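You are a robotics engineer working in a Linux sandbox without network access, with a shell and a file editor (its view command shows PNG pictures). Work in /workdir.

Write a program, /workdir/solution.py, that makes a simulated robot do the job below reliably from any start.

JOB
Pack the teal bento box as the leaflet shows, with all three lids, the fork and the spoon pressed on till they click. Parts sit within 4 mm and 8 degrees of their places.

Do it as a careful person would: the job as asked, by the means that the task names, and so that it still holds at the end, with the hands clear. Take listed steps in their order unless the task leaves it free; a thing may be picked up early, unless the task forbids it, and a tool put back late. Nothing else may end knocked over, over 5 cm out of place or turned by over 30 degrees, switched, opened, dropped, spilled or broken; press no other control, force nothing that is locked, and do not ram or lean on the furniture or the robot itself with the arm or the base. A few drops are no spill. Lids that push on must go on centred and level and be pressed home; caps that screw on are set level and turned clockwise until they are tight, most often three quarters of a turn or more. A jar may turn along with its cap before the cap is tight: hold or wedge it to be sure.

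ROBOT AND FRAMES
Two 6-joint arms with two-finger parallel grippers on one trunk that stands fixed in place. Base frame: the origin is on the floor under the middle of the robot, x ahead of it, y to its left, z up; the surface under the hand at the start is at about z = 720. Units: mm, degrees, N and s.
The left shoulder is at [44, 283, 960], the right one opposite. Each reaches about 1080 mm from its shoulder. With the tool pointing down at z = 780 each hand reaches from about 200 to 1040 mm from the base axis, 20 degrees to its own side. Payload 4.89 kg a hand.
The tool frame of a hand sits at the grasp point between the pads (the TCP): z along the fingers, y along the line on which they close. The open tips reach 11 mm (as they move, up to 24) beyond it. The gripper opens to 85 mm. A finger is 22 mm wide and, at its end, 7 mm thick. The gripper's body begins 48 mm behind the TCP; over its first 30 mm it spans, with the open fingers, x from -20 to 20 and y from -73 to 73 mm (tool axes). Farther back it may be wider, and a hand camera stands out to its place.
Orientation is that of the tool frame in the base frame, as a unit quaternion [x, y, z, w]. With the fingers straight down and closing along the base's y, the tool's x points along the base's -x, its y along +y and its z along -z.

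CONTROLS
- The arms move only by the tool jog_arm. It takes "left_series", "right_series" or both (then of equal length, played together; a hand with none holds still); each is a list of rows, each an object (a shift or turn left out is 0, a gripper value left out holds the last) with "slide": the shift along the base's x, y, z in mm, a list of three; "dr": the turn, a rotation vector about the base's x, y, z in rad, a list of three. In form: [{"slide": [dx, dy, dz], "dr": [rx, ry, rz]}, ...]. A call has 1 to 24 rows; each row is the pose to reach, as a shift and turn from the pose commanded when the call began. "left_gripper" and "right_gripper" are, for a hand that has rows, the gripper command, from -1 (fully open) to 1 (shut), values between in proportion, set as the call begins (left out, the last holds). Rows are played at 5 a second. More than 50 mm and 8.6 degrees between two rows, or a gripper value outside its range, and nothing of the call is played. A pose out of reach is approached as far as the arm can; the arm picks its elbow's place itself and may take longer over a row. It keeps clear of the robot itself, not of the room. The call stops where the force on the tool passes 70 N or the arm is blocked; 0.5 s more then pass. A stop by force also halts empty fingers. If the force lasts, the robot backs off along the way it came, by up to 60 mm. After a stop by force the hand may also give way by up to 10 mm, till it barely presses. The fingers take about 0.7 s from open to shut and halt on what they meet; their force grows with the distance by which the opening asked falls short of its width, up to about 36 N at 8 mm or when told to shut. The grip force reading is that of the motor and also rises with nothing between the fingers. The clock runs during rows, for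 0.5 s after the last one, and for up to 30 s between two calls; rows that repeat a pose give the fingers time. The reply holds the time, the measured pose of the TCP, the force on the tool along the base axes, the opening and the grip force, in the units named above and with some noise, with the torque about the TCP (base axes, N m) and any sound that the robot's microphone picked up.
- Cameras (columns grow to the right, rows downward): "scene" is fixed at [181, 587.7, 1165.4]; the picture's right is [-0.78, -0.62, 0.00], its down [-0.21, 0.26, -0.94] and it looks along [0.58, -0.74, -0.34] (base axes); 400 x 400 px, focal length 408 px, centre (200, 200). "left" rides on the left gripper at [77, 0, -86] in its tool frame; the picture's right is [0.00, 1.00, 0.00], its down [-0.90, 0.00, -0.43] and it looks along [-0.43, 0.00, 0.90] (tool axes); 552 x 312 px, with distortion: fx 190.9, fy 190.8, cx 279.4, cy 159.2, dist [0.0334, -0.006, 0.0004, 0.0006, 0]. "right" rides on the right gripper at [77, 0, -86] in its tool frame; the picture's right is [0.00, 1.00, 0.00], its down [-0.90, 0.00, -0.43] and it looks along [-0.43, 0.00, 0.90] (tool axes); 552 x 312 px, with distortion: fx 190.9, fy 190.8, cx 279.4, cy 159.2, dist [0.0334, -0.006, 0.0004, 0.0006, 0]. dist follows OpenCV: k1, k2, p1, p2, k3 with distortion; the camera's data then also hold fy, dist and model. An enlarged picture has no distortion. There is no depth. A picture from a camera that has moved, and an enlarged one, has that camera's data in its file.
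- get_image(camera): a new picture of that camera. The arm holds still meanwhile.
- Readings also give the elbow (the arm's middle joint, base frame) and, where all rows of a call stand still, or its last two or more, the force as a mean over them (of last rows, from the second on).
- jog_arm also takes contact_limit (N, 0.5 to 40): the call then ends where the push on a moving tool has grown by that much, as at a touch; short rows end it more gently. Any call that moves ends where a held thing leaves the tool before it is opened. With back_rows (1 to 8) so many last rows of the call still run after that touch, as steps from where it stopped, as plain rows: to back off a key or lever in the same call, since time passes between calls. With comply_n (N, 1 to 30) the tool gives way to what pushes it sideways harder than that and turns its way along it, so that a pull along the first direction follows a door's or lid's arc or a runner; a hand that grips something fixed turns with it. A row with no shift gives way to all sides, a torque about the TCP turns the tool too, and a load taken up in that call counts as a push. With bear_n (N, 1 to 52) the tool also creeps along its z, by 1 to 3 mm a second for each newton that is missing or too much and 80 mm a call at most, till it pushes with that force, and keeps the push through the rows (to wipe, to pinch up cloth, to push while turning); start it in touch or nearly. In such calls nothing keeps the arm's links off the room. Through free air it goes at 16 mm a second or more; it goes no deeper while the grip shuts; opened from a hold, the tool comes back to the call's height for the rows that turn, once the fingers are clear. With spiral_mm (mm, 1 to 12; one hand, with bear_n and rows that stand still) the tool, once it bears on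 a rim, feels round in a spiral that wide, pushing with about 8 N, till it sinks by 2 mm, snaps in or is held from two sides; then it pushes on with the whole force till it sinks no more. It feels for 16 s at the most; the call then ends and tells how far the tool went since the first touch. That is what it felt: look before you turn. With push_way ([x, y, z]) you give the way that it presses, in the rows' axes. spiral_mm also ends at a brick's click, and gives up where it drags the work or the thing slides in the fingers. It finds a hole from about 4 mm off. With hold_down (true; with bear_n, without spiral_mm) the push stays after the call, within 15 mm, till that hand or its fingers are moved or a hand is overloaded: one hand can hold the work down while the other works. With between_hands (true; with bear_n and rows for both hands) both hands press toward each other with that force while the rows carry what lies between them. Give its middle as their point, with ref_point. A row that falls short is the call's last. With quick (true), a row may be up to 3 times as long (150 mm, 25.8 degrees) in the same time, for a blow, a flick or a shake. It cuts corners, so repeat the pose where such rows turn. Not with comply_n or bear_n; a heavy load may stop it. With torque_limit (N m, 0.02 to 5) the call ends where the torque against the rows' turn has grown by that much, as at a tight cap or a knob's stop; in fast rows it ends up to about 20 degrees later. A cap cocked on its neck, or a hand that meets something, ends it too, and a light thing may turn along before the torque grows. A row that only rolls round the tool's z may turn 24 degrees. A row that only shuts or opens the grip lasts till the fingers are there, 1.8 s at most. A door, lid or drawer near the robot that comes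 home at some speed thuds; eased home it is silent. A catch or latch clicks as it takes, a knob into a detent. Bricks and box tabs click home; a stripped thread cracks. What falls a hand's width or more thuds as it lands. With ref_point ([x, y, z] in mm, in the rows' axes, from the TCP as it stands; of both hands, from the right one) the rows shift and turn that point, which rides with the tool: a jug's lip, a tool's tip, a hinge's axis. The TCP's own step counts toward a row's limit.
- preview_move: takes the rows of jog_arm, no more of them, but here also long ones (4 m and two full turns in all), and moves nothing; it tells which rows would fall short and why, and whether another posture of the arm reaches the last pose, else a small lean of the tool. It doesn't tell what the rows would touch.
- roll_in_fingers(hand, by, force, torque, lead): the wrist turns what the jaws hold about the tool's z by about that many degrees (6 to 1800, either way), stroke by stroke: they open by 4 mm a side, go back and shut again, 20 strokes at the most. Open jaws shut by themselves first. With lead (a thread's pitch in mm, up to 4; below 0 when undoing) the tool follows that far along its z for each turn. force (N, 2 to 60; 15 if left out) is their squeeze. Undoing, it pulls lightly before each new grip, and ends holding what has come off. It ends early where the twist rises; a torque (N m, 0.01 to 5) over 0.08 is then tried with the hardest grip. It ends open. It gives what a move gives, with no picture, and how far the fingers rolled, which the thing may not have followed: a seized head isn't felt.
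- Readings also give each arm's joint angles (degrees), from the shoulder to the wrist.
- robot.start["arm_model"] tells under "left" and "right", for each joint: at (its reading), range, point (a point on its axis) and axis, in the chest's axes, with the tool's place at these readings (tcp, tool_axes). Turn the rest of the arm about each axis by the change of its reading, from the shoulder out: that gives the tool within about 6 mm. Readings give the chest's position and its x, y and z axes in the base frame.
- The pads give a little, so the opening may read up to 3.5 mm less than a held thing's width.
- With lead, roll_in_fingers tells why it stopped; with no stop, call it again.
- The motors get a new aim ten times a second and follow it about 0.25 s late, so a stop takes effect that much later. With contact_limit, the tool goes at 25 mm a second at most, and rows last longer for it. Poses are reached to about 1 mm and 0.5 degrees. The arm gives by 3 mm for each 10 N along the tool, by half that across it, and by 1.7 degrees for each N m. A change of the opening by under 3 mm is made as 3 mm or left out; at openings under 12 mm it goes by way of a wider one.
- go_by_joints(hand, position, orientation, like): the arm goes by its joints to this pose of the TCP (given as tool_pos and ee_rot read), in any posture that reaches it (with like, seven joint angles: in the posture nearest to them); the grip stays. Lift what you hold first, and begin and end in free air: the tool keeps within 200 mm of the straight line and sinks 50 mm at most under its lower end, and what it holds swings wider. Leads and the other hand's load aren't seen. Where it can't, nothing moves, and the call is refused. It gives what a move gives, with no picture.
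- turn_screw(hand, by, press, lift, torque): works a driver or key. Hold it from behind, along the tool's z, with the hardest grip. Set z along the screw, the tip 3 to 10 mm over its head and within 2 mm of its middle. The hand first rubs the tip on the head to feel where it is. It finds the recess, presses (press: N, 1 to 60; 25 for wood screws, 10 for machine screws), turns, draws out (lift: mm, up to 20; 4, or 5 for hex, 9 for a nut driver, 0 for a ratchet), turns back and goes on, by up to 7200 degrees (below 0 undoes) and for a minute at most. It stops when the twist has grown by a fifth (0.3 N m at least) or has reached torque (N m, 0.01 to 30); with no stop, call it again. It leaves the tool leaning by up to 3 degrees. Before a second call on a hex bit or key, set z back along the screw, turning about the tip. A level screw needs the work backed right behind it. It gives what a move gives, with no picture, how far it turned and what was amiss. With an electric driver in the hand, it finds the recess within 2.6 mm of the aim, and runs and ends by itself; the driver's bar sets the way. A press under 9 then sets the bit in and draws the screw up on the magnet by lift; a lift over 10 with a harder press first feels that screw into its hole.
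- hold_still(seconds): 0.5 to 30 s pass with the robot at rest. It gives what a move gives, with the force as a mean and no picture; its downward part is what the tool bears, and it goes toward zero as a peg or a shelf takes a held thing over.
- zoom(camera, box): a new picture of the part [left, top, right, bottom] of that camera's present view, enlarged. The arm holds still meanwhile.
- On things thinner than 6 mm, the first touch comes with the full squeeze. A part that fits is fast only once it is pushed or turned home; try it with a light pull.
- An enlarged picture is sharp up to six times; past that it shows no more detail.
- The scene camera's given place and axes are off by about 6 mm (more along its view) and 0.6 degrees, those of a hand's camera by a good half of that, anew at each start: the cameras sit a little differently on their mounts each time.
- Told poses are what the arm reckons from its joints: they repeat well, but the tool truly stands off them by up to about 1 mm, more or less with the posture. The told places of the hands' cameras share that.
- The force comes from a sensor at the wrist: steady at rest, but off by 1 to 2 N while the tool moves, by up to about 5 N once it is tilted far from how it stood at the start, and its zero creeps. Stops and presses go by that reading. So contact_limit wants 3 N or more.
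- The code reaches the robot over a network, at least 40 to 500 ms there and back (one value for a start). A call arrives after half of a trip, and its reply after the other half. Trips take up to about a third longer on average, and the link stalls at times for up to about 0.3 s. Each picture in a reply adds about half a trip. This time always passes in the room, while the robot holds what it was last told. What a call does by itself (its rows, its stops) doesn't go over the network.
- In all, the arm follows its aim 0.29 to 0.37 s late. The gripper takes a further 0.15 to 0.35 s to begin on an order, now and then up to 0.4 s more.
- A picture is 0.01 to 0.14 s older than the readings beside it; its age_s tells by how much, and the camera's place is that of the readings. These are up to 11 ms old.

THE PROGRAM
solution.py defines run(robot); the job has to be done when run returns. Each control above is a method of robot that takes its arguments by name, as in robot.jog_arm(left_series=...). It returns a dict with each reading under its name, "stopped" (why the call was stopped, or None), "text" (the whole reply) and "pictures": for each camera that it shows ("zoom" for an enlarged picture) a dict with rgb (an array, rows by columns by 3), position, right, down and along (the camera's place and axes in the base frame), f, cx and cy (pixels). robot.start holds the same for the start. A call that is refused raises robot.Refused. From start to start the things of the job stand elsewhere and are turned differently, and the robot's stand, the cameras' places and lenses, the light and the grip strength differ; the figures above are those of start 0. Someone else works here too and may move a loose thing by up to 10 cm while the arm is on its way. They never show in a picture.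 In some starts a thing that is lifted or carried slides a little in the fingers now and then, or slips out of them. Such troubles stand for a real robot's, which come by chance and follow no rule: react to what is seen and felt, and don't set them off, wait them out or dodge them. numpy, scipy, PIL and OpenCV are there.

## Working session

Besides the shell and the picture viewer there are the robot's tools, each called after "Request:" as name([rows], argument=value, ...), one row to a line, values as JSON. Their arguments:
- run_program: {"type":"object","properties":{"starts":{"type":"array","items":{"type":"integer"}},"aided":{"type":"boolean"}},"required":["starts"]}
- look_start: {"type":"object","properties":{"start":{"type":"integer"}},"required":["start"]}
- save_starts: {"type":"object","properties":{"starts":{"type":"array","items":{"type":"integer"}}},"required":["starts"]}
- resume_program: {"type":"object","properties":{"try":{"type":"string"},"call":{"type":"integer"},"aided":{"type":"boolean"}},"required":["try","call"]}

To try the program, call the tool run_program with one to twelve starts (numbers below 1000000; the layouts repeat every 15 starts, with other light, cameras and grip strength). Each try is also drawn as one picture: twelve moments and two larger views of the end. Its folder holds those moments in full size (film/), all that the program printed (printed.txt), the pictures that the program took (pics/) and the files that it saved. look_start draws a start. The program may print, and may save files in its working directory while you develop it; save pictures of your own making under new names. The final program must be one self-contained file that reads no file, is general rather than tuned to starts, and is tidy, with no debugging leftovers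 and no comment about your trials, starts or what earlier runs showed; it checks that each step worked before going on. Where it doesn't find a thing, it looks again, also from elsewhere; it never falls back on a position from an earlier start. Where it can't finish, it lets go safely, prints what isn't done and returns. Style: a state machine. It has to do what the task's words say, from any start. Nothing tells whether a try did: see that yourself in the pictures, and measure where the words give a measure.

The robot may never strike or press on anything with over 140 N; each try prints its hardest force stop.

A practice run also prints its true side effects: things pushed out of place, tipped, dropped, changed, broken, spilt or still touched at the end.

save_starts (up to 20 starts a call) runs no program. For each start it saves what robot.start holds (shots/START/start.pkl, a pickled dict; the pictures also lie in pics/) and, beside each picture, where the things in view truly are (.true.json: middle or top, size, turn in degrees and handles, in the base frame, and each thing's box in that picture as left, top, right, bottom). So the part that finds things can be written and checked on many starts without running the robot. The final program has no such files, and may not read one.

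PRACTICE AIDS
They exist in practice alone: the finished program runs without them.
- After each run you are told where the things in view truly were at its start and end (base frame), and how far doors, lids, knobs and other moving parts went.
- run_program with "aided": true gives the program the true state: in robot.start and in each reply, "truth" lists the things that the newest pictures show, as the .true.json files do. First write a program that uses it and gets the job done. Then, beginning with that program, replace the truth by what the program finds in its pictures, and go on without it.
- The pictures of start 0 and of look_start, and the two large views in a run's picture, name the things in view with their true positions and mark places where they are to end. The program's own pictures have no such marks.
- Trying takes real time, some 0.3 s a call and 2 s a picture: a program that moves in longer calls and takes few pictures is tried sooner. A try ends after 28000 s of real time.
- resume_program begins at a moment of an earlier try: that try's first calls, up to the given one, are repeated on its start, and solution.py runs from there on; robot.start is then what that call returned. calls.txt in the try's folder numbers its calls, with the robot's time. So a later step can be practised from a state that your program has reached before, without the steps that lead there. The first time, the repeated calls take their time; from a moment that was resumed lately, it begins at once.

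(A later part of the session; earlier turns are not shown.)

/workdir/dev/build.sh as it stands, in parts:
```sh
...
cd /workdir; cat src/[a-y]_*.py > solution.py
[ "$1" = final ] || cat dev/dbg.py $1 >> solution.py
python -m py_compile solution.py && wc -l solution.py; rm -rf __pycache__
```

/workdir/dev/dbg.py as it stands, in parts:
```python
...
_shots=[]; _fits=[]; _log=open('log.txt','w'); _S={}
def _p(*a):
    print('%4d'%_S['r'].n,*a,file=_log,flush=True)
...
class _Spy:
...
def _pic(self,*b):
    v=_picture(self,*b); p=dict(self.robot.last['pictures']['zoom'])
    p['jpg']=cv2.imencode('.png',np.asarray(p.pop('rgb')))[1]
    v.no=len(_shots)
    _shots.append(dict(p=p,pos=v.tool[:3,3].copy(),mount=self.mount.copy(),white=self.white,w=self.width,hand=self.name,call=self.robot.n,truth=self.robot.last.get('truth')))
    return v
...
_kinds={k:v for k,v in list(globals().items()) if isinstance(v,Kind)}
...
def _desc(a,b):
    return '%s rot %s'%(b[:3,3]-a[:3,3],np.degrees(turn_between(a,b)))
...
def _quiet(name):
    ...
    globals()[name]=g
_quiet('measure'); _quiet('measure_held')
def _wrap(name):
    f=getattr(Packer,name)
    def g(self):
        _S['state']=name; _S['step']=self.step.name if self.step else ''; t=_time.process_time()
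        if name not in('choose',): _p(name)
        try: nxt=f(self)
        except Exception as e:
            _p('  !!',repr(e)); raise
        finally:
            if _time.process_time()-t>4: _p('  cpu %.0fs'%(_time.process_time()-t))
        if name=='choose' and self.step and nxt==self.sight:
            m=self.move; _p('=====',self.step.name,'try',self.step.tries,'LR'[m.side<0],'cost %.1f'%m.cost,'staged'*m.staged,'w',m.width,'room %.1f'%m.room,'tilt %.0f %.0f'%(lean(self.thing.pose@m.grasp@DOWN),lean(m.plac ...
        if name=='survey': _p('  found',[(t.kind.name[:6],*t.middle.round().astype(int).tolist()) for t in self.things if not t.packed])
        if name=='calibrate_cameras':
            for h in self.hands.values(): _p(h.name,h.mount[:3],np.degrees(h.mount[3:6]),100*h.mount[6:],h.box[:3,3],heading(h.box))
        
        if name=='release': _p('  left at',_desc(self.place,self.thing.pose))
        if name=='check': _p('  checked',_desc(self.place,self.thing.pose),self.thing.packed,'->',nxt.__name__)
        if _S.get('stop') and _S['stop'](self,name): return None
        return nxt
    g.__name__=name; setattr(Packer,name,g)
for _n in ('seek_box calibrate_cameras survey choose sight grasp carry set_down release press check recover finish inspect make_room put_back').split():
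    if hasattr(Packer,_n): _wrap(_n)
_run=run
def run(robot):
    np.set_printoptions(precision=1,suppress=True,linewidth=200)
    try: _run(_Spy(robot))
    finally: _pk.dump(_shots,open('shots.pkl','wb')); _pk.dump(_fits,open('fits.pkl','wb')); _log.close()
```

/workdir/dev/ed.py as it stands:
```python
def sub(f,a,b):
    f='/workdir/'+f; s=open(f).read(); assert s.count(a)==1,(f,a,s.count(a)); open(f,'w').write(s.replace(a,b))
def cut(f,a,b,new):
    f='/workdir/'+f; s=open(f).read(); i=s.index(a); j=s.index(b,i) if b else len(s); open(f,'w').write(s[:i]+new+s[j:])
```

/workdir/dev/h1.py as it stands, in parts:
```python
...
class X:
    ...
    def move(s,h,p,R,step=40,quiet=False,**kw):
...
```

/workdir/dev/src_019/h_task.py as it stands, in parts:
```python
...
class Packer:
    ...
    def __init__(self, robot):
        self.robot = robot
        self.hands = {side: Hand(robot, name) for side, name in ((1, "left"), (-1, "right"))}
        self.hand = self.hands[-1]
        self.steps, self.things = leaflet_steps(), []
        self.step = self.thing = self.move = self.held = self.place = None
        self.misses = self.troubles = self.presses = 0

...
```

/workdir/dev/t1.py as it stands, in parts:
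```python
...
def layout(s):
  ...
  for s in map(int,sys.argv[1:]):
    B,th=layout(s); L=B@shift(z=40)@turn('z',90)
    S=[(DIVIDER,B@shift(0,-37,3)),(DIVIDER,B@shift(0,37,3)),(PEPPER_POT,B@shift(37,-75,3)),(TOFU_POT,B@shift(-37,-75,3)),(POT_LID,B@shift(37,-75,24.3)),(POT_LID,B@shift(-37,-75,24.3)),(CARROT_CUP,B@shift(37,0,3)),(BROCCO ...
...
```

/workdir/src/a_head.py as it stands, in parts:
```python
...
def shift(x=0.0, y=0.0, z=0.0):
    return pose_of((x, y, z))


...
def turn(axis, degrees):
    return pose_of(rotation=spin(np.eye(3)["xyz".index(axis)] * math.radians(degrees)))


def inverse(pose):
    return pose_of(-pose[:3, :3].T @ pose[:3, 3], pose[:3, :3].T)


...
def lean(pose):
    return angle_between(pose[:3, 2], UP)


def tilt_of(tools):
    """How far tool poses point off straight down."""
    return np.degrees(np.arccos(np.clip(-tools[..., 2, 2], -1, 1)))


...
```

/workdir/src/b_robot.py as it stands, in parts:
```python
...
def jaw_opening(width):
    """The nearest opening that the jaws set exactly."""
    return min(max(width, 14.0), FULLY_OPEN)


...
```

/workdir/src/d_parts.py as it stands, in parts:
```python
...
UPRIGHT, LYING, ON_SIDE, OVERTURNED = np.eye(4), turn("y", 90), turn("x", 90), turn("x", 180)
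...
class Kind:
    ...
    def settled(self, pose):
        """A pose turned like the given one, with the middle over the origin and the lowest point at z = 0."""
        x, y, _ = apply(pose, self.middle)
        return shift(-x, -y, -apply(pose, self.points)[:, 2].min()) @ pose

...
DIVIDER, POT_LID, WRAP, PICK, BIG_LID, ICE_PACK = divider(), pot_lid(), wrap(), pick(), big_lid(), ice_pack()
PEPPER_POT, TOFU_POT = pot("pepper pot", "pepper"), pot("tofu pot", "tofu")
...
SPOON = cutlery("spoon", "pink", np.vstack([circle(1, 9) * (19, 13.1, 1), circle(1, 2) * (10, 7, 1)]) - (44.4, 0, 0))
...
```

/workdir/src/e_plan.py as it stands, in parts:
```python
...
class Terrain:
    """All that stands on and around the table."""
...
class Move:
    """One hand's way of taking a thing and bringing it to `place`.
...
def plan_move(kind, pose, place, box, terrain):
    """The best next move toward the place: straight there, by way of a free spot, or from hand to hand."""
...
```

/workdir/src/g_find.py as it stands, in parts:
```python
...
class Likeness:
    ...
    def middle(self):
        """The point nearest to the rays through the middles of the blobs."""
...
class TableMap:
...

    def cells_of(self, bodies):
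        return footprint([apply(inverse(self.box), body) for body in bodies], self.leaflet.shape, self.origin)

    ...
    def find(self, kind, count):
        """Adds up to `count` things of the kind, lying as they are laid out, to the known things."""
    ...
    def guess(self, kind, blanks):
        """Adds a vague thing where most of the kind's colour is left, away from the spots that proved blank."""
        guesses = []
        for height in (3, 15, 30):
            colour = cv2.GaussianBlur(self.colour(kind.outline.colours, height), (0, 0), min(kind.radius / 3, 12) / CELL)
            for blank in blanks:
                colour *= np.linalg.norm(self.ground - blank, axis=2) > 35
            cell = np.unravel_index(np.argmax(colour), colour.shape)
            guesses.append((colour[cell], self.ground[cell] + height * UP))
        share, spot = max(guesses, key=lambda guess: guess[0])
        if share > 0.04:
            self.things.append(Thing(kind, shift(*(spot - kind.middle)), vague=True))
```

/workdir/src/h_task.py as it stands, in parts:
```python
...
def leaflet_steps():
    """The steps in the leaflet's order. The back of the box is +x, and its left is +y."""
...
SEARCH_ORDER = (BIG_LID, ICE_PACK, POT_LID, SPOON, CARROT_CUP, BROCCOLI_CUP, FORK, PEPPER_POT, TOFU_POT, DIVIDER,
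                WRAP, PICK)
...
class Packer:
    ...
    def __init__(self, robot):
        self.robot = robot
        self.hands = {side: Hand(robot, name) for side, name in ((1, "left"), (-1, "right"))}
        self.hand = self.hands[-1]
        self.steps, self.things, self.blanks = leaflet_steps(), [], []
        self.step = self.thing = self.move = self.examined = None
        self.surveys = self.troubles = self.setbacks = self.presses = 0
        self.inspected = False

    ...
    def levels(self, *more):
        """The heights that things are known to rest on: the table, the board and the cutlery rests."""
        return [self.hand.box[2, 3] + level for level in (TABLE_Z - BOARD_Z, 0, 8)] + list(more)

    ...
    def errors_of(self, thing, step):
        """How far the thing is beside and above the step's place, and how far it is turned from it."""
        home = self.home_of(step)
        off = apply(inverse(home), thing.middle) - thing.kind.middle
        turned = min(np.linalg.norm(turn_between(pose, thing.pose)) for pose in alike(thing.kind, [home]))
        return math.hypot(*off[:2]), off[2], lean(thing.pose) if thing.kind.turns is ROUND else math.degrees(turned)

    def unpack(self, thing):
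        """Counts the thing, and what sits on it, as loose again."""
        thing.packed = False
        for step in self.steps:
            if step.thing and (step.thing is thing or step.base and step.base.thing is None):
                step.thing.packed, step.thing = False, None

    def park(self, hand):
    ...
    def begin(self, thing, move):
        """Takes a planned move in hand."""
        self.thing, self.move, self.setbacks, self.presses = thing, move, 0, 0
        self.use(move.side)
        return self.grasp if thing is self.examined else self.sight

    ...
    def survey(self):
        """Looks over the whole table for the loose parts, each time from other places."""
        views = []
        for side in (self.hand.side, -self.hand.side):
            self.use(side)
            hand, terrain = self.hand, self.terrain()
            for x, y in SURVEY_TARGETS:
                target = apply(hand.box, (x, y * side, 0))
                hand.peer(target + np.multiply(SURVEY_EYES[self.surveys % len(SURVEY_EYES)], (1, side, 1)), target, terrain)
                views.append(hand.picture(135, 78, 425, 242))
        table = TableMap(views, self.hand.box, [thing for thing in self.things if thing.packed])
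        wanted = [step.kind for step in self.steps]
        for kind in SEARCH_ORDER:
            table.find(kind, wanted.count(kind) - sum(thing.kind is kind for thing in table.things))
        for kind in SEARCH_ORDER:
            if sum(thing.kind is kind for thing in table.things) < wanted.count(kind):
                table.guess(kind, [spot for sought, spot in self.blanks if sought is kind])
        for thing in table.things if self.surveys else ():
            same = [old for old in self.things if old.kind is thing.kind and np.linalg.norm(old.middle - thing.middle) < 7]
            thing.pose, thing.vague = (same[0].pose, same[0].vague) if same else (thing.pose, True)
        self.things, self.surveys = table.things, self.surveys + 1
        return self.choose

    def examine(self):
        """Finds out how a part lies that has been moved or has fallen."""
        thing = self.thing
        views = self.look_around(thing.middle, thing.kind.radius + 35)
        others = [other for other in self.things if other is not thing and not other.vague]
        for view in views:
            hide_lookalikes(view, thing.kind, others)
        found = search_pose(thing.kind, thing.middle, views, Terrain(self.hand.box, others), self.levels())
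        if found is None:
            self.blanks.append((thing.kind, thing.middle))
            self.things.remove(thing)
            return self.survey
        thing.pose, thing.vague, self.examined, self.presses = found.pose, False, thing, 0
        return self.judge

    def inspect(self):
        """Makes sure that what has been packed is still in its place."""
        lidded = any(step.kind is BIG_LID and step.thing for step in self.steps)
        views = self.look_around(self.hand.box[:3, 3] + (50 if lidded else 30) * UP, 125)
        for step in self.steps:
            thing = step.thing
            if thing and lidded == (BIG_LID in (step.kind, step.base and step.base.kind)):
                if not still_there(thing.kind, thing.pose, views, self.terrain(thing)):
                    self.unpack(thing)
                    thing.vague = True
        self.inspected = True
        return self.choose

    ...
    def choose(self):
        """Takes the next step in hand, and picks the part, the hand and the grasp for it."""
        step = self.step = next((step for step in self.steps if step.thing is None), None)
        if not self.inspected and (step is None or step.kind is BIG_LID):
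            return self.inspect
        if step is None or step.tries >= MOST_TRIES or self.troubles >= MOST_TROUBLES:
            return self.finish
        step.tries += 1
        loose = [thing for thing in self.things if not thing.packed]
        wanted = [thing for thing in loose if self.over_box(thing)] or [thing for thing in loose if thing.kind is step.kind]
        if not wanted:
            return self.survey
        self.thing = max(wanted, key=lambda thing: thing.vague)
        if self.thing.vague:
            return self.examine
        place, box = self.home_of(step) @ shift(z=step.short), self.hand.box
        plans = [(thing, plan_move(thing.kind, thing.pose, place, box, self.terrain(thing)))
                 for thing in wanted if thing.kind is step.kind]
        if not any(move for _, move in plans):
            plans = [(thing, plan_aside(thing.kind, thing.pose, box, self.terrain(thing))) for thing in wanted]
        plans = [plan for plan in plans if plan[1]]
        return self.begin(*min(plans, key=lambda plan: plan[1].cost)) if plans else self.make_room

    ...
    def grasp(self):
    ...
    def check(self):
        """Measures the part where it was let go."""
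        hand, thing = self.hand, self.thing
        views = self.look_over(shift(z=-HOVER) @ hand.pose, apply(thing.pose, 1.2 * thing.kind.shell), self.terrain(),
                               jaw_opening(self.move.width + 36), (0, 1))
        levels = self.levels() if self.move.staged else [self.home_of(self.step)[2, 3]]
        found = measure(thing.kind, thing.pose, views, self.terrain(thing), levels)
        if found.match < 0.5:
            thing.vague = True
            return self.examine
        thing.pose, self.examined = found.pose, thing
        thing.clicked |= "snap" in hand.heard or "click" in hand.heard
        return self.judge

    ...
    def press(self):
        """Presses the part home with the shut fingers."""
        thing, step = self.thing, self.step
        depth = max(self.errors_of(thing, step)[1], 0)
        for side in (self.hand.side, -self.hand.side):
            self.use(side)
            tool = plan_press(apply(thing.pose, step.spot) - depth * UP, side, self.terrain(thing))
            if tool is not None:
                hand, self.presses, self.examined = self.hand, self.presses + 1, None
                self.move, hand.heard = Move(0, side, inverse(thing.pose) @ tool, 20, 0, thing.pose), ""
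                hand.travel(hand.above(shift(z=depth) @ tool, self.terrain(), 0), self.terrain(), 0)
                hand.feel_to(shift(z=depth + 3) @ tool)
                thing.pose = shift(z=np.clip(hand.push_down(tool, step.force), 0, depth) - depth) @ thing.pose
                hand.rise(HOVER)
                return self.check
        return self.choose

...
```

```bash
cd /workdir; python - <<'E'
import sys; sys.path.insert(0,'dev')
from ed import *
T='src/h_task.py'
sub(T,'''        """Counts the thing, and what sits on it, as loose again."""
        thing.packed = False
        for step in self.steps:
            if step.thing and (step.thing is thing or step.base and step.base.thing is None):
                step.thing.packed, step.thing = False, None
''','''        """Counts the thing, and what sits on it, as loose again and in need of a new look."""
        for step in self.steps:
            if step.thing and (step.thing is thing or step.base and step.base.thing is None):
                step.thing.packed, step.thing.vague, step.thing = False, True, None
''')
sub(T,'''                    self.unpack(thing)
                    thing.vague = True
''','''                    self.unpack(thing)
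''')
sub(T,'key=lambda thing: thing.vague)','key=lambda thing: (thing.kind is step.kind, thing.vague))')
sub(T,'''        self.thing, self.move, self.setbacks, self.presses = thing, move, 0, 0
''','''        self.thing, self.move, self.setbacks, self.presses, thing.vague = thing, move, 0, 0, False
''')
sub(T,'''        wanted = [step.kind for step in self.steps]
        for kind in SEARCH_ORDER:
            table.find(kind, wanted.count(kind) - sum(thing.kind is kind for thing in table.things))
        for kind in SEARCH_ORDER:
            if sum(thing.kind is kind for thing in table.things) < wanted.count(kind):
                table.guess(kind, [spot for sought, spot in self.blanks if sought is kind])
''','''        needed = [step.kind for step in self.steps]
        for kind in SEARCH_ORDER:
            if table.count(kind) < needed.count(kind):
                table.find(kind, needed.count(kind) - table.count(kind))
        for kind in SEARCH_ORDER:
            if table.count(kind) < needed.count(kind) and not table.guess(kind, self.blanks[kind]):
                self.blanks[kind].clear()
''')
sub(T,'self.steps, self.things, self.blanks = leaflet_steps(), [], []','self.steps, self.things = leaflet_steps(), []\n        self.blanks = {kind: [] for kind in SEARCH_ORDER}')
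sub(T,'self.blanks.append((thing.kind, thing.middle))','self.blanks[thing.kind].append(thing.middle)')
sub(T,'''                self.move, hand.heard = Move(0, side, inverse(thing.pose) @ tool, 20, 0, thing.pose), ""
''','''                self.move, hand.heard = replace(self.move, staged=False), ""
''')
G='src/g_find.py'
sub(G,'''spots that proved blank."""''','''spots that proved blank.

        Tells whether there is such a place.
        """''')
sub(G,'''vague=True))
''','''vague=True))
        return share > 0.04
''')
sub(G,'''    def cells_of(self''','''    def count(self, kind):
        return sum(thing.kind is kind for thing in self.things)

    def cells_of(self''')
sub(T,'jaw_opening(self.move.width + 36), (0, 1))','jaw_opening(thing.kind.rests[0].holds[0].width + 36), (0, 1))')
sub(T,'''                self.move, hand.heard = replace(self.move, staged=False), ""
''','''                self.move, hand.heard = None, ""
''')
sub(T,'levels = self.levels() if self.move.staged else','levels = self.levels() if self.move and self.move.staged else')
D='dev/dbg.py'
sub(D,"if name=='release': _p('  left at',_desc(self.place,self.thing.pose))\n        if name=='check': _p('  checked',_desc(self.place,self.thing.pose),self.thing.packed,'->',nxt.__name__)",
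"""if name=='release': _p('  left at',_desc(self.move.place,self.thing.pose))
        if name=='judge': _p('  judged',self.thing.kind.name,np.array(self.errors_of(self.thing,self.step)) if self.thing.kind is self.step.kind else '',self.thing.packed,'->',nxt.__name__)
        if name=='examine':
            th=self.thing; T=[t for t in self.robot.last.get('truth') or _shots[-1]['truth'] or [] if 'centre' in t]; T=sorted(T,key=lambda t:np.linalg.norm(t['centre']-th.middle)+100*(th.kind.name.split()[-1] not in t['name']))
            _p('  examined',th.kind.name,nxt.__name__,th.middle,'lean %.0f'%lean(th.pose),'TRUE',*([T[0][k] for k in('name','centre','tilt','yaw')] if T else ''))
        if name in('make_room','put_aside','recover'): _p('  ->',nxt and nxt.__name__,self.thing and self.thing.kind.name)
        if name=='inspect': _p('  undone',[s.name for s in self.steps if s.thing is None][:3])""")
sub(D,"if name=='choose' and self.step and nxt==self.sight:","if name=='choose' and nxt in(self.sight,self.grasp):")
sub(D,"'staged'*m.staged,","'staged'*m.staged,('PASS w%.0f%s'%(m.onward.width,'s'*m.onward.staged) if m.onward else ''),")
sub(D,"for t in self.things if not t.packed])","for t in self.things if not t.packed and (t.vague or self.surveys==1)])")
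sub(D,"make_room put_back'","make_room put_aside examine judge hand_over'")
sub(D,"if name not in('choose',): _p(name)","if name not in('choose','judge'): _p(name)")
sub(D,"_quiet('measure'); _quiet('measure_held')","""_quiet('measure'); _quiet('measure_held')
_search=search_pose; _searches=[]
def search_pose(kind,spot,views,terrain,levels):
    P=_S['packer']; _searches.append(dict(kind=next(k for k,v in _kinds.items() if v is kind),spot=spot,views=[v.no for v in views],box=P.hand.box,levels=levels,call=P.robot.n,
        others=[(next(k for k,v in _kinds.items() if v is t.kind),t.pose) for t in P.things if t is not P.thing and not t.vague]))
    return _search(kind,spot,views,terrain,levels)""")
sub(D,"_S['state']=name;","_S['state']=name; _S['packer']=self;")
sub(D,"_pk.dump(_fits,open('fits.pkl','wb'));","_pk.dump(_fits,open('fits.pkl','wb')); _pk.dump(_searches,open('searches.pkl','wb'));")
sub(D,"    try: _run(_Spy(robot))","    _S['r']=spy=_Spy(robot); import os; _p(os.getcwd())\n    try: _run(spy)")
sub(D,"truth=self.robot.last.get('truth'))","truth=self.robot.last.get('truth'),state=_S.get('state'))")
sub('dev/t1.py',"L=B@shift(z=40)","L=B@shift(z=42.7)")
E
cat > dev/t7.py <<'E'
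import sys; sys.path.insert(0,'/workdir/dev')
from t1 import *
for s in (2,6):
    B,th=layout(s)
    for k,pl,poses in ((DIVIDER,B@shift(0,-37,4),[B@shift(0,10,8)@DIVIDER.settled(ON_SIDE), B@shift(5,-20,8)@DIVIDER.settled(turn('y',-15)@turn('x',-90)),B@shift(0,-200,0)@turn('z',70)@DIVIDER.settled(ON_SIDE)]),
                 (PEPPER_POT,B@shift(37,-75,4),[B@shift(0,10,8)@PEPPER_POT.settled(LYING),B@shift(0,10,8)@PEPPER_POT.settled(OVERTURNED),B@shift(-130,-120,0)@PEPPER_POT.settled(OVERTURNED)]),
                 (POT_LID,B@shift(37,-75,26),[B@shift(-130,-120,0)@POT_LID.settled(OVERTURNED),B@shift(0,10,8)@POT_LID.settled(OVERTURNED)]),
                 (SPOON,B@shift(z=42.7)@turn('z',90)@shift(-1,64,15),[B@shift(-130,-120,0)@SPOON.settled(OVERTURNED)]),
                 (ICE_PACK,B@shift(z=42.7)@turn('z',90)@shift(0,-49,11),[B@shift(-130,-120,0)@ICE_PACK.settled(ON_SIDE)])):
        ter=Terrain(B,[t for t in th if t.kind is not k and t.middle[1]>B[1,3]+130])
        for p in poses:
            t0=time.time(); m=plan_move(k,p,pl,B,ter)
            d=m and ('LR'[m.side<0],round(m.cost),m.width,'st'*m.staged,'tilt %.0f'%tilt_of(p@m.grasp))
            if m and m.onward: d+=('PASS','st'*m.onward.staged,'meet %.0f %.0f'%(tilt_of(m.place@m.grasp),tilt_of(m.place@m.onward.grasp)),m.place[:3,3].round(),'final %.0f'%tilt_of(m.onward.place@m.onward.grasp),m.grasp[:3,3].round(),m.onward.grasp[:3,3].round())
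            print(s,k.name,round(lean(p)),'%.0fs'%(time.time()-t0),*(d or ['None']),flush=True)
E
python dev/t1.py 0 3 6 9 | cut -c1-400 & python dev/t7.py; wait
```

```text
2 divider 90 0s L 12 36  tilt 8 PASS  meet 44 44 [635.  72. 774.] final 16 [29. 23. 18.] [-4.  0. 45.]
2 divider 90 1s R 12 36  tilt 1 PASS  meet 45 45 [641. -69. 766.] final 0 [ 40. -24.  18.] [ 0.  0. 43.]
2 divider 90 0s R 13 36  tilt 8 PASS  meet 44 44 [657. -76. 766.] final 16 [ 1. 23. 18.] [-32.   0.  45.]
2 pepper pot 90 1s None
2 pepper pot 180 0s R 22 42.6  tilt 40 PASS  meet 55 55 [654. -75. 792.] final 32 [-7.  2. -7.] [-4.  4. 40.]
2 pepper pot 180 0s R 22 42.6  tilt 40 PASS  meet 55 55 [654. -75. 792.] final 32 [-7.  2. -7.] [-4.  4. 40.]
2 pot lid 180 0s L 35 53.6  tilt 16 PASS  meet 56 56 [658.  65. 796.] final 56 [ -3.  -0. -14.] [-6.  6. 22.]
2 pot lid 180 0s L 35 53.6  tilt 16 PASS  meet 56 56 [658.  65. 796.] final 56 [ -3.  -0. -14.] [-6.  6. 22.]
2 spoon 180 0s R 19 13  tilt 32 PASS  meet 58 58 [657.  -3. 793.] final 32 [ -7.   0. -18.] [19.  0. 24.]
2 ice pack 90 0s L 13 18  tilt 8 PASS  meet 46 46 [656.  64. 776.] final 8 [17. 26.  9.] [-17.   0.  30.]
6 divider 90 0s L 16 36  tilt 32 PASS  meet 43 43 [755. -48. 767.] final 8 [-31.  24.  18.] [12.  0. 44.]
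6 divider 90 0s R 19 36  tilt 15 PASS  meet 45 45 [756. -21. 763.] final 40 [ -0. -21.  18.] [-50.   0.  44.]
6 divider 90 0s R 20 36  tilt 8 PASS  meet 42 42 [764. -17. 762.] final 40 [ 1. 23. 18.] [-50.   0.  44.]
6 pepper pot 90 0s None
6 pepper pot 180 0s L 24 42.6  tilt 48 PASS  meet 56 56 [763. -46. 791.] final 32 [-7. -2. -6.] [-4.  4. 40.]
6 pepper pot 180 0s L 24 42.6  tilt 48 PASS  meet 56 56 [763. -46. 791.] final 32 [-7. -2. -6.] [-4.  4. 40.]
6 pot lid 180 0s L 38 53.6  tilt 40 PASS  meet 50 50 [759.  64. 794.] final 56 [ -5.  -1. -14.] [-6.  6. 22.]
6 pot lid 180 0s L 38 53.6  tilt 40 PASS  meet 50 50 [759.  64. 794.] final 56 [ -5.  -1. -14.] [-6.  6. 22.]
6 spoon 180 0s R 19 13  tilt 32 PASS  meet 54 54 [757.  57. 792.] final 40 [ -7.   0. -18.] [21. -0. 24.]
6 ice pack 90 0s L 18 18  tilt 32 PASS  meet 39 39 [765.   3. 763.] final 24 [-52.  27.   9.] [-4.  0. 31.]
0 [ 797. -180.] 8s divid:R5/24/14.0 divid:L4/16/14.0 peppe:R7/16/4.2 tofu :L11/16/2.3 pot l:R9/0/2.3 pot l:R10/0/2.3 carro:R5/0/4.2 brocc:R6/0/4.2 wrap:R4/0/6.6 wrap:R4/0/6.6 pick:R18/47/14.0 pick:NONE big l:R3/0/14.0 ice p:R9/8/5.0 fork:R6/8/4.5 spoon:R6/8/4.1
3 [797. -80.] 6s divid:L3/8/14.0 divid:L3/0/14.0 peppe:L7/16/4.2 tofu :L7/8/3.2 pot l:R9/0/2.3 pot l:R8/0/2.3 carro:R6/8/3.4 brocc:L5/0/4.2 wrap:L4/0/6.6 wrap:R4/0/6.6 pick:R13/34/14.0 pick:R34/45/14.0 big l:R3/0/14.0 ice p:R5/0/5.0 fork:R6/8/4.5 spoon:R6/8/4.1
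6 [ 897. -180.] 2s divid:R13/32/11.2 divid:L9/32/14.0 peppe:R5/0/4.7 tofu :R5/0/4.7 pot l:R9/0/2.3 pot l:NONE carro:R7/8/3.4 brocc:R9/16/2.9 wrap:R6/8/6.1 wrap:R5/8/6.1 pick:R12/34/14.0 pick:NONE big l:R3/0/14.0 ice p:R8/8/5.0 fork:R6/8/4.5 spoon:R6/8/4.1
9 [897. -30.] 10s divid:L5/24/14.0 divid:L4/16/14.0 peppe:L12/32/3.5 tofu :L11/16/2.3 pot l:R12/16/1.8 pot l:L18/16/0.9 carro:L10/24/2.8 brocc:L8/8/2.6 wrap:L7/16/3.8 wrap:L4/0/6.4 pick:L21/43/14.0 pick:NONE big l:NONE ice p:R17/32/5.0 fork:R6/8/4.5 spoon:R6/0/4.1
```

```bash
cd /workdir; ls -la src dev; wc -l src/*.py
```

```text
dev:
total 164
drwxr-xr-x 3 agent agent 4096 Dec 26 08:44 .
drwxr-xr-x 8 agent agent 4096 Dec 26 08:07 ..
-rwxr-xr-x 1 agent agent  185 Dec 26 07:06 build.sh
-rw-r--r-- 1 agent agent 1822 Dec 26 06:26 colors.py
-rw-r--r-- 1 agent agent 6396 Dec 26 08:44 dbg.py
-rw-r--r-- 1 agent agent  269 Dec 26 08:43 ed.py
-rw-r--r-- 1 agent agent 1102 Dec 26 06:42 g1.py
-rw-r--r-- 1 agent agent  754 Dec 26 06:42 g2.py
-rw-r--r-- 1 agent agent  937 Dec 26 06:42 g3.py
-rw-r--r-- 1 agent agent  555 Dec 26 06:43 g4.py
-rw-r--r-- 1 agent agent 1879 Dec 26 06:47 g5.py
-rw-r--r-- 1 agent agent 1254 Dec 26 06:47 g6.py
-rw-r--r-- 1 agent agent  895 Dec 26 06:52 g7.py
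-rw-r--r-- 1 agent agent 1395 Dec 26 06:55 g8.py
-rw-r--r-- 1 agent agent 1610 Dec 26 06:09 h0.py
-rw-r--r-- 1 agent agent 2792 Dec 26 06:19 h1.py
-rw-r--r-- 1 agent agent  483 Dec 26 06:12 leaf.py
-rwxr-xr-x 1 agent agent  309 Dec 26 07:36 lg.sh
-rw-r--r-- 1 agent agent 4455 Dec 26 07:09 lib.py
-rw-r--r-- 1 agent agent 1019 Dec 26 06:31 m1.py
-rw-r--r-- 1 agent agent 4960 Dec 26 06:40 m2.py
-rw-r--r-- 1 agent agent  692 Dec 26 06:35 m3.py
-rw-r--r-- 1 agent agent 1820 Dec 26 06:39 m4.py
-rw-r--r-- 1 agent agent 5301 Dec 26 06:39 m5.py
-rw-r--r-- 1 agent agent 3085 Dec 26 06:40 m6.py
-rw-r--r-- 1 agent agent  521 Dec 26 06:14 mont.py
-rw-r--r-- 1 agent agent 1068 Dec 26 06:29 ortho.py
drwxr-xr-x 2 agent agent 4096 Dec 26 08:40 src_019
-rw-r--r-- 1 agent agent 2758 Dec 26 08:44 t1.py
-rw-r--r-- 1 agent agent 1018 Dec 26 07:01 t2.py
-rw-r--r-- 1 agent agent  155 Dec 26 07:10 t3.py
-rw-r--r-- 1 agent agent  768 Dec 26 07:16 t4.py
-rw-r--r-- 1 agent agent  685 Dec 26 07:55 t5.py
-rw-r--r-- 1 agent agent 1248 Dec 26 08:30 t6.py
-rw-r--r-- 1 agent agent 1517 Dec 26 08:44 t7.py
-rw-r--r-- 1 agent agent  572 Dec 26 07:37 vf.py
-rw-r--r-- 1 agent agent  444 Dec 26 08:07 x_stop.py

src:
total 120
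drwxr-xr-x 2 agent agent  4096 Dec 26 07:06 .
drwxr-xr-x 8 agent agent  4096 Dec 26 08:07 ..
-rw-r--r-- 1 agent agent  4345 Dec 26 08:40 a_head.py
-rw-r--r-- 1 agent agent  5143 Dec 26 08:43 b_robot.py
-rw-r--r-- 1 agent agent 10948 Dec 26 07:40 c_vision.py
-rw-r--r-- 1 agent agent  8755 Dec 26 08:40 d_parts.py
-rw-r--r-- 1 agent agent 13372 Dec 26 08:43 e_plan.py
-rw-r--r-- 1 agent agent  9245 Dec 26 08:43 f_hand.py
-rw-r--r-- 1 agent agent 17390 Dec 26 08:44 g_find.py
-rw-r--r-- 1 agent agent 24324 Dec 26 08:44 h_task.py
  133 src/a_head.py
  106 src/b_robot.py
  222 src/c_vision.py
  191 src/d_parts.py
  258 src/e_plan.py
  177 src/f_hand.py
  321 src/g_find.py
  473 src/h_task.py
 1881 total
```

```bash
cd /workdir; cat src/a_*.py src/b_*.py
```

```text
"""Packs the teal bento box as its leaflet shows.

The program is a state machine (class Packer). Parts are found by colour and measured by fitting
their outlines in the hand cameras' pictures. Lengths are in mm, angles in degrees.
"""
import math
from copy import copy
from dataclasses import dataclass, replace
from functools import cache
from itertools import islice, product

import cv2
import numpy as np
from scipy.spatial import ConvexHull
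from scipy.spatial.distance import cdist
from scipy.spatial.transform import Rotation

# ---------------------------------------------------------------------------------------------
# Poses: 4 x 4 matrices
# ---------------------------------------------------------------------------------------------

UP = np.array([0.0, 0.0, 1.0])


def unit(vectors):
    return vectors / (np.linalg.norm(vectors, axis=-1, keepdims=True) + 1e-12)


def pose_of(position=(0, 0, 0), rotation=np.eye(3)):
    pose = np.eye(4)
    pose[:3, :3], pose[:3, 3] = rotation, position
    return pose


def shift(x=0.0, y=0.0, z=0.0):
    return pose_of((x, y, z))


def spin(vector):
    """The rotation matrix of a rotation vector in radians."""
    return cv2.Rodrigues(np.array(vector, float))[0]


def turn(axis, degrees):
    return pose_of(rotation=spin(np.eye(3)["xyz".index(axis)] * math.radians(degrees)))


def inverse(pose):
    return pose_of(-pose[:3, :3].T @ pose[:3, 3], pose[:3, :3].T)


def apply(pose, points):
    return np.asarray(points, float) @ pose[:3, :3].T + pose[:3, 3]


def nudged(pose, step):
    """The pose shifted by step[:3] and turned about its own origin by step[3:] (radians)."""
    return pose_of(pose[:3, 3] + step[:3], spin(step[3:6]) @ pose[:3, :3])


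def turn_between(start, end):
    return Rotation.from_matrix(end[:3, :3] @ start[:3, :3].T).as_rotvec()


def rows_between(start, end, count):
    step = np.concatenate([end[:3, 3] - start[:3, 3], turn_between(start, end)])
    return [nudged(start, step * number / count) for number in range(1, count + 1)]


def angle_between(a, b):
    return math.degrees(math.acos(np.clip(unit(a) @ unit(b), -1, 1)))


def distance(a, b):
    return float(np.linalg.norm(a[:3, 3] - b[:3, 3]))


def heading(pose):
    return math.degrees(math.atan2(pose[1, 0], pose[0, 0]))


def lean(pose):
    return angle_between(pose[:3, 2], UP)


def tilt_of(tools):
    """How far tool poses point off straight down."""
    return np.degrees(np.arccos(np.clip(-tools[..., 2, 2], -1, 1)))


def frame_along(position, axis):
    """A pose whose z lies along the axis, reached from upright by the shortest turn."""
    return pose_of(position, spin(unit(np.cross(UP, axis)) * math.radians(angle_between(UP, axis))))


def circle(radius, z, count=48):
    angles = np.linspace(0, 2 * math.pi, count, endpoint=False)
    return np.column_stack([radius * np.cos(angles), radius * np.sin(angles), np.full(count, float(z))])


def turned_body(*profile):
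    return np.vstack([circle(radius, z) for radius, z in profile])


def block(xs, ys, zs):
    return np.array([(x, y, z) for x in xs for y in ys for z in zs], float)


def shell(xs, ys, zs, step):
    """Points all over the surface of a block."""
    ticks = [np.linspace(low, high, math.ceil(abs(high - low) / step) + 1) for low, high in (xs, ys, zs)]
    faces = [block(xs, *ticks[1:]), block(ticks[0], ys, ticks[2]), block(*ticks[:2], zs)]
    return np.unique(np.vstack(faces), axis=0)


def rectangle(xs, ys, z):
    return block(xs, ys, (z,))[[0, 1, 3, 2]]


def skin(bodies, count):
    """About so many points, strewn evenly over the surfaces of convex bodies."""
    corners = np.vstack([body[ConvexHull(body).simplices] for body in bodies])
    areas = np.linalg.norm(np.cross(corners[:, 1] - corners[:, 0], corners[:, 2] - corners[:, 0]), axis=1)
    faces = np.searchsorted(np.cumsum(areas), (np.arange(count) + 0.5) / count * areas.sum())
    return np.einsum("ij,ijk->ik", np.random.default_rng(0).dirichlet((0.5, 0.5, 0.5), count), corners[faces])


def rounded_block(xs, ys, zs, radius):
    """Points on the surface of a block with rounded edges."""
    ways = block((-1, 0, 1), (-1, 0, 1), (-1, 0, 1))
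    ways = unit(ways[ways.any(axis=1)])
    core = block(*[(low + radius, high - radius) for low, high in (xs, ys, zs)])
    return (core[:, None] + radius * ways).reshape(-1, 3)


# ---------------------------------------------------------------------------------------------
# The robot's build
# ---------------------------------------------------------------------------------------------

SHOULDER = np.array([60.0, 420.0, 960.0])
ARM_LENGTH, WRIST_OFFSET, WRIST_LINK, TOOL_LENGTH = 817.0, 134.0, 100.0, 241.7
ROLL_LIMIT = 166.0
FULLY_OPEN = 85.0
DOWN = turn("y", 180)
CAMERA = shift(77, 0, -86) @ turn("z", 90) @ turn("x", -25.5)


def wrist_of(side, positions, axes):
    """The wrist's middle, its link's direction, its sideways direction and the reach to spare."""
    shoulder = SHOULDER * (1, side, 1)
    wrist = positions - TOOL_LENGTH * axes
    x, y, _ = np.moveaxis(wrist - shoulder, -1, 0)
    swing = np.arctan2(y, x) + side * np.arcsin(np.minimum(WRIST_OFFSET / np.hypot(x, y), 1))
    across = side * np.stack([-np.sin(swing), np.cos(swing), 0 * swing], axis=-1)
    link = side * unit(np.cross(axes, across))
    span = np.linalg.norm(wrist - WRIST_LINK * link + WRIST_OFFSET * across - shoulder, axis=-1)
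    return wrist, link, across, ARM_LENGTH - span


def spare_reach(side, poses):
    return wrist_of(side, poses[..., :3, 3], poses[..., :3, 2])[3]


def roll_of(side, poses):
    """The angle of the last joint."""
    link = wrist_of(side, poses[..., :3, 3], poses[..., :3, 2])[1]
    back = -poses[..., :3, 0]
    return np.degrees(np.arctan2(np.sum(back * np.cross(link, poses[..., :3, 2]), -1), np.sum(back * link, -1)))


def with_roll(side, position, axis, roll):
    link = wrist_of(side, position, axis)[1]
    x = -link * math.cos(math.radians(roll)) - np.cross(link, axis) * math.sin(math.radians(roll))
    return pose_of(position, np.column_stack([x, np.cross(axis, x), axis]))


def straight_path(side, start, end, step=40.0):
    """Rows along a straight line; the last joint turns the way that its range allows."""
    rolls = roll_of(side, start), roll_of(side, end)
    length = distance(start, end)
    angle = angle_between(start[:3, 2], end[:3, 2]) + abs(rolls[1] - rolls[0]) + length / 8
    count = max(1, math.ceil(length / step), math.ceil(angle / 8))
    rows = []
    for share in np.arange(1, count + 1) / count:
        mixed = start + share * (end - start)
        rows.append(with_roll(side, mixed[:3, 3], unit(mixed[:3, 2]), rolls[0] + share * (rolls[1] - rolls[0])))
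    return rows


def jaw_opening(width):
    """The nearest opening that the jaws set exactly."""
    return min(max(width, 14.0), FULLY_OPEN)


def tip_of(width):
    """How far the fingertips reach beyond the TCP at this opening."""
    return 23.8 - 53.5 * (1 - math.sqrt(1 - ((width / 2 - 5) / 57.15) ** 2))


def pad_face(width):
    """The outline (x, z) of a pad, as it is seen."""
    arc = np.linspace(0, math.pi / 2, 5)
    corner = np.column_stack([6.4 + 4.6 * np.cos(arc), tip_of(width) - 4.6 + 4.6 * np.sin(arc)])
    half = np.vstack([[11, tip_of(width) - 37.5], corner])
    return np.vstack([half, half[::-1] * (-1, 1)])


def finger_bodies(width):
    """The two pads, then their backings, then the knuckles."""
    tip, inner = tip_of(width), width / 2 + 0.2
    pad = np.array([(x, y, z) for x, z in pad_face(width) for y in (inner, inner + 6.7)])
    backing = block((-7.5, 7.5), (inner + 6.7, inner + 13), (tip - 45, tip - 6.5))
    knuckle = block((-19, 19), (inner, inner + 32), (tip - 65, tip - 40))
    return [body * (1, side, 1) for body in (pad, backing, knuckle) for side in (1, -1)]


@cache
def gripper_balls(width):
    """Balls (x, y, z, radius) that make up the gripper and its camera, in the tool frame."""
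    tip, inner = tip_of(width), width / 2 + 0.2
    layers = (inner, inner + 3.3, inner + 6.7)
    pad = np.vstack([block((-11, 11), layers, np.linspace(tip - 37, tip, 10)), block(np.linspace(-8, 8, 6), layers, (tip,))])
    backing = np.vstack([block((-7.5, 7.5), (inner + 13,), np.arange(tip - 42, tip - 7, 4)),
                         block(np.linspace(-7.5, 7.5, 6), (inner + 10, inner + 13), (tip - 6.5,))])
    knuckle = shell((-15, 15), (inner + 4, inner + 28), (tip - 55, tip - 49), 8)
    groups = [(np.vstack([pad, backing]) * (1, side, 1), 0) for side in (1, -1)]
    groups += [(knuckle * (1, side, 1), 5) for side in (1, -1)]
    groups += [(shell((-12, 12), (-62, 62), (-72, -58), 16), 11), (shell((-49, -40), (-16, 16), (-117, -95), 16), 11),
               (shell((70, 90), (-14, 14), (-112, -95), 15), 12), (block((0,), (0,), range(-220, -120, 19)), 44)]
    return np.vstack([np.insert(points, 3, radius, axis=1) for points, radius in groups])


def robot_balls(side, poses, width):
    """The balls of the gripper and the wrist in the base frame, for each of many tool poses."""
    balls = np.repeat(gripper_balls(round(width, 1))[None], len(poses), axis=0)
    balls[..., :3] = balls[..., :3] @ np.swapaxes(poses[:, :3, :3], 1, 2) + poses[:, None, :3, 3]
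    wrist, link, across, _ = wrist_of(side, poses[:, :3, 3], poses[:, :3, 2])
    joints = [wrist + 20 * link] + [wrist - WRIST_LINK * link + out * across for out in (0, 70, 140)]
    return np.concatenate([balls, np.insert(np.stack(joints, axis=1), 3, 58, axis=2)], axis=1)
```

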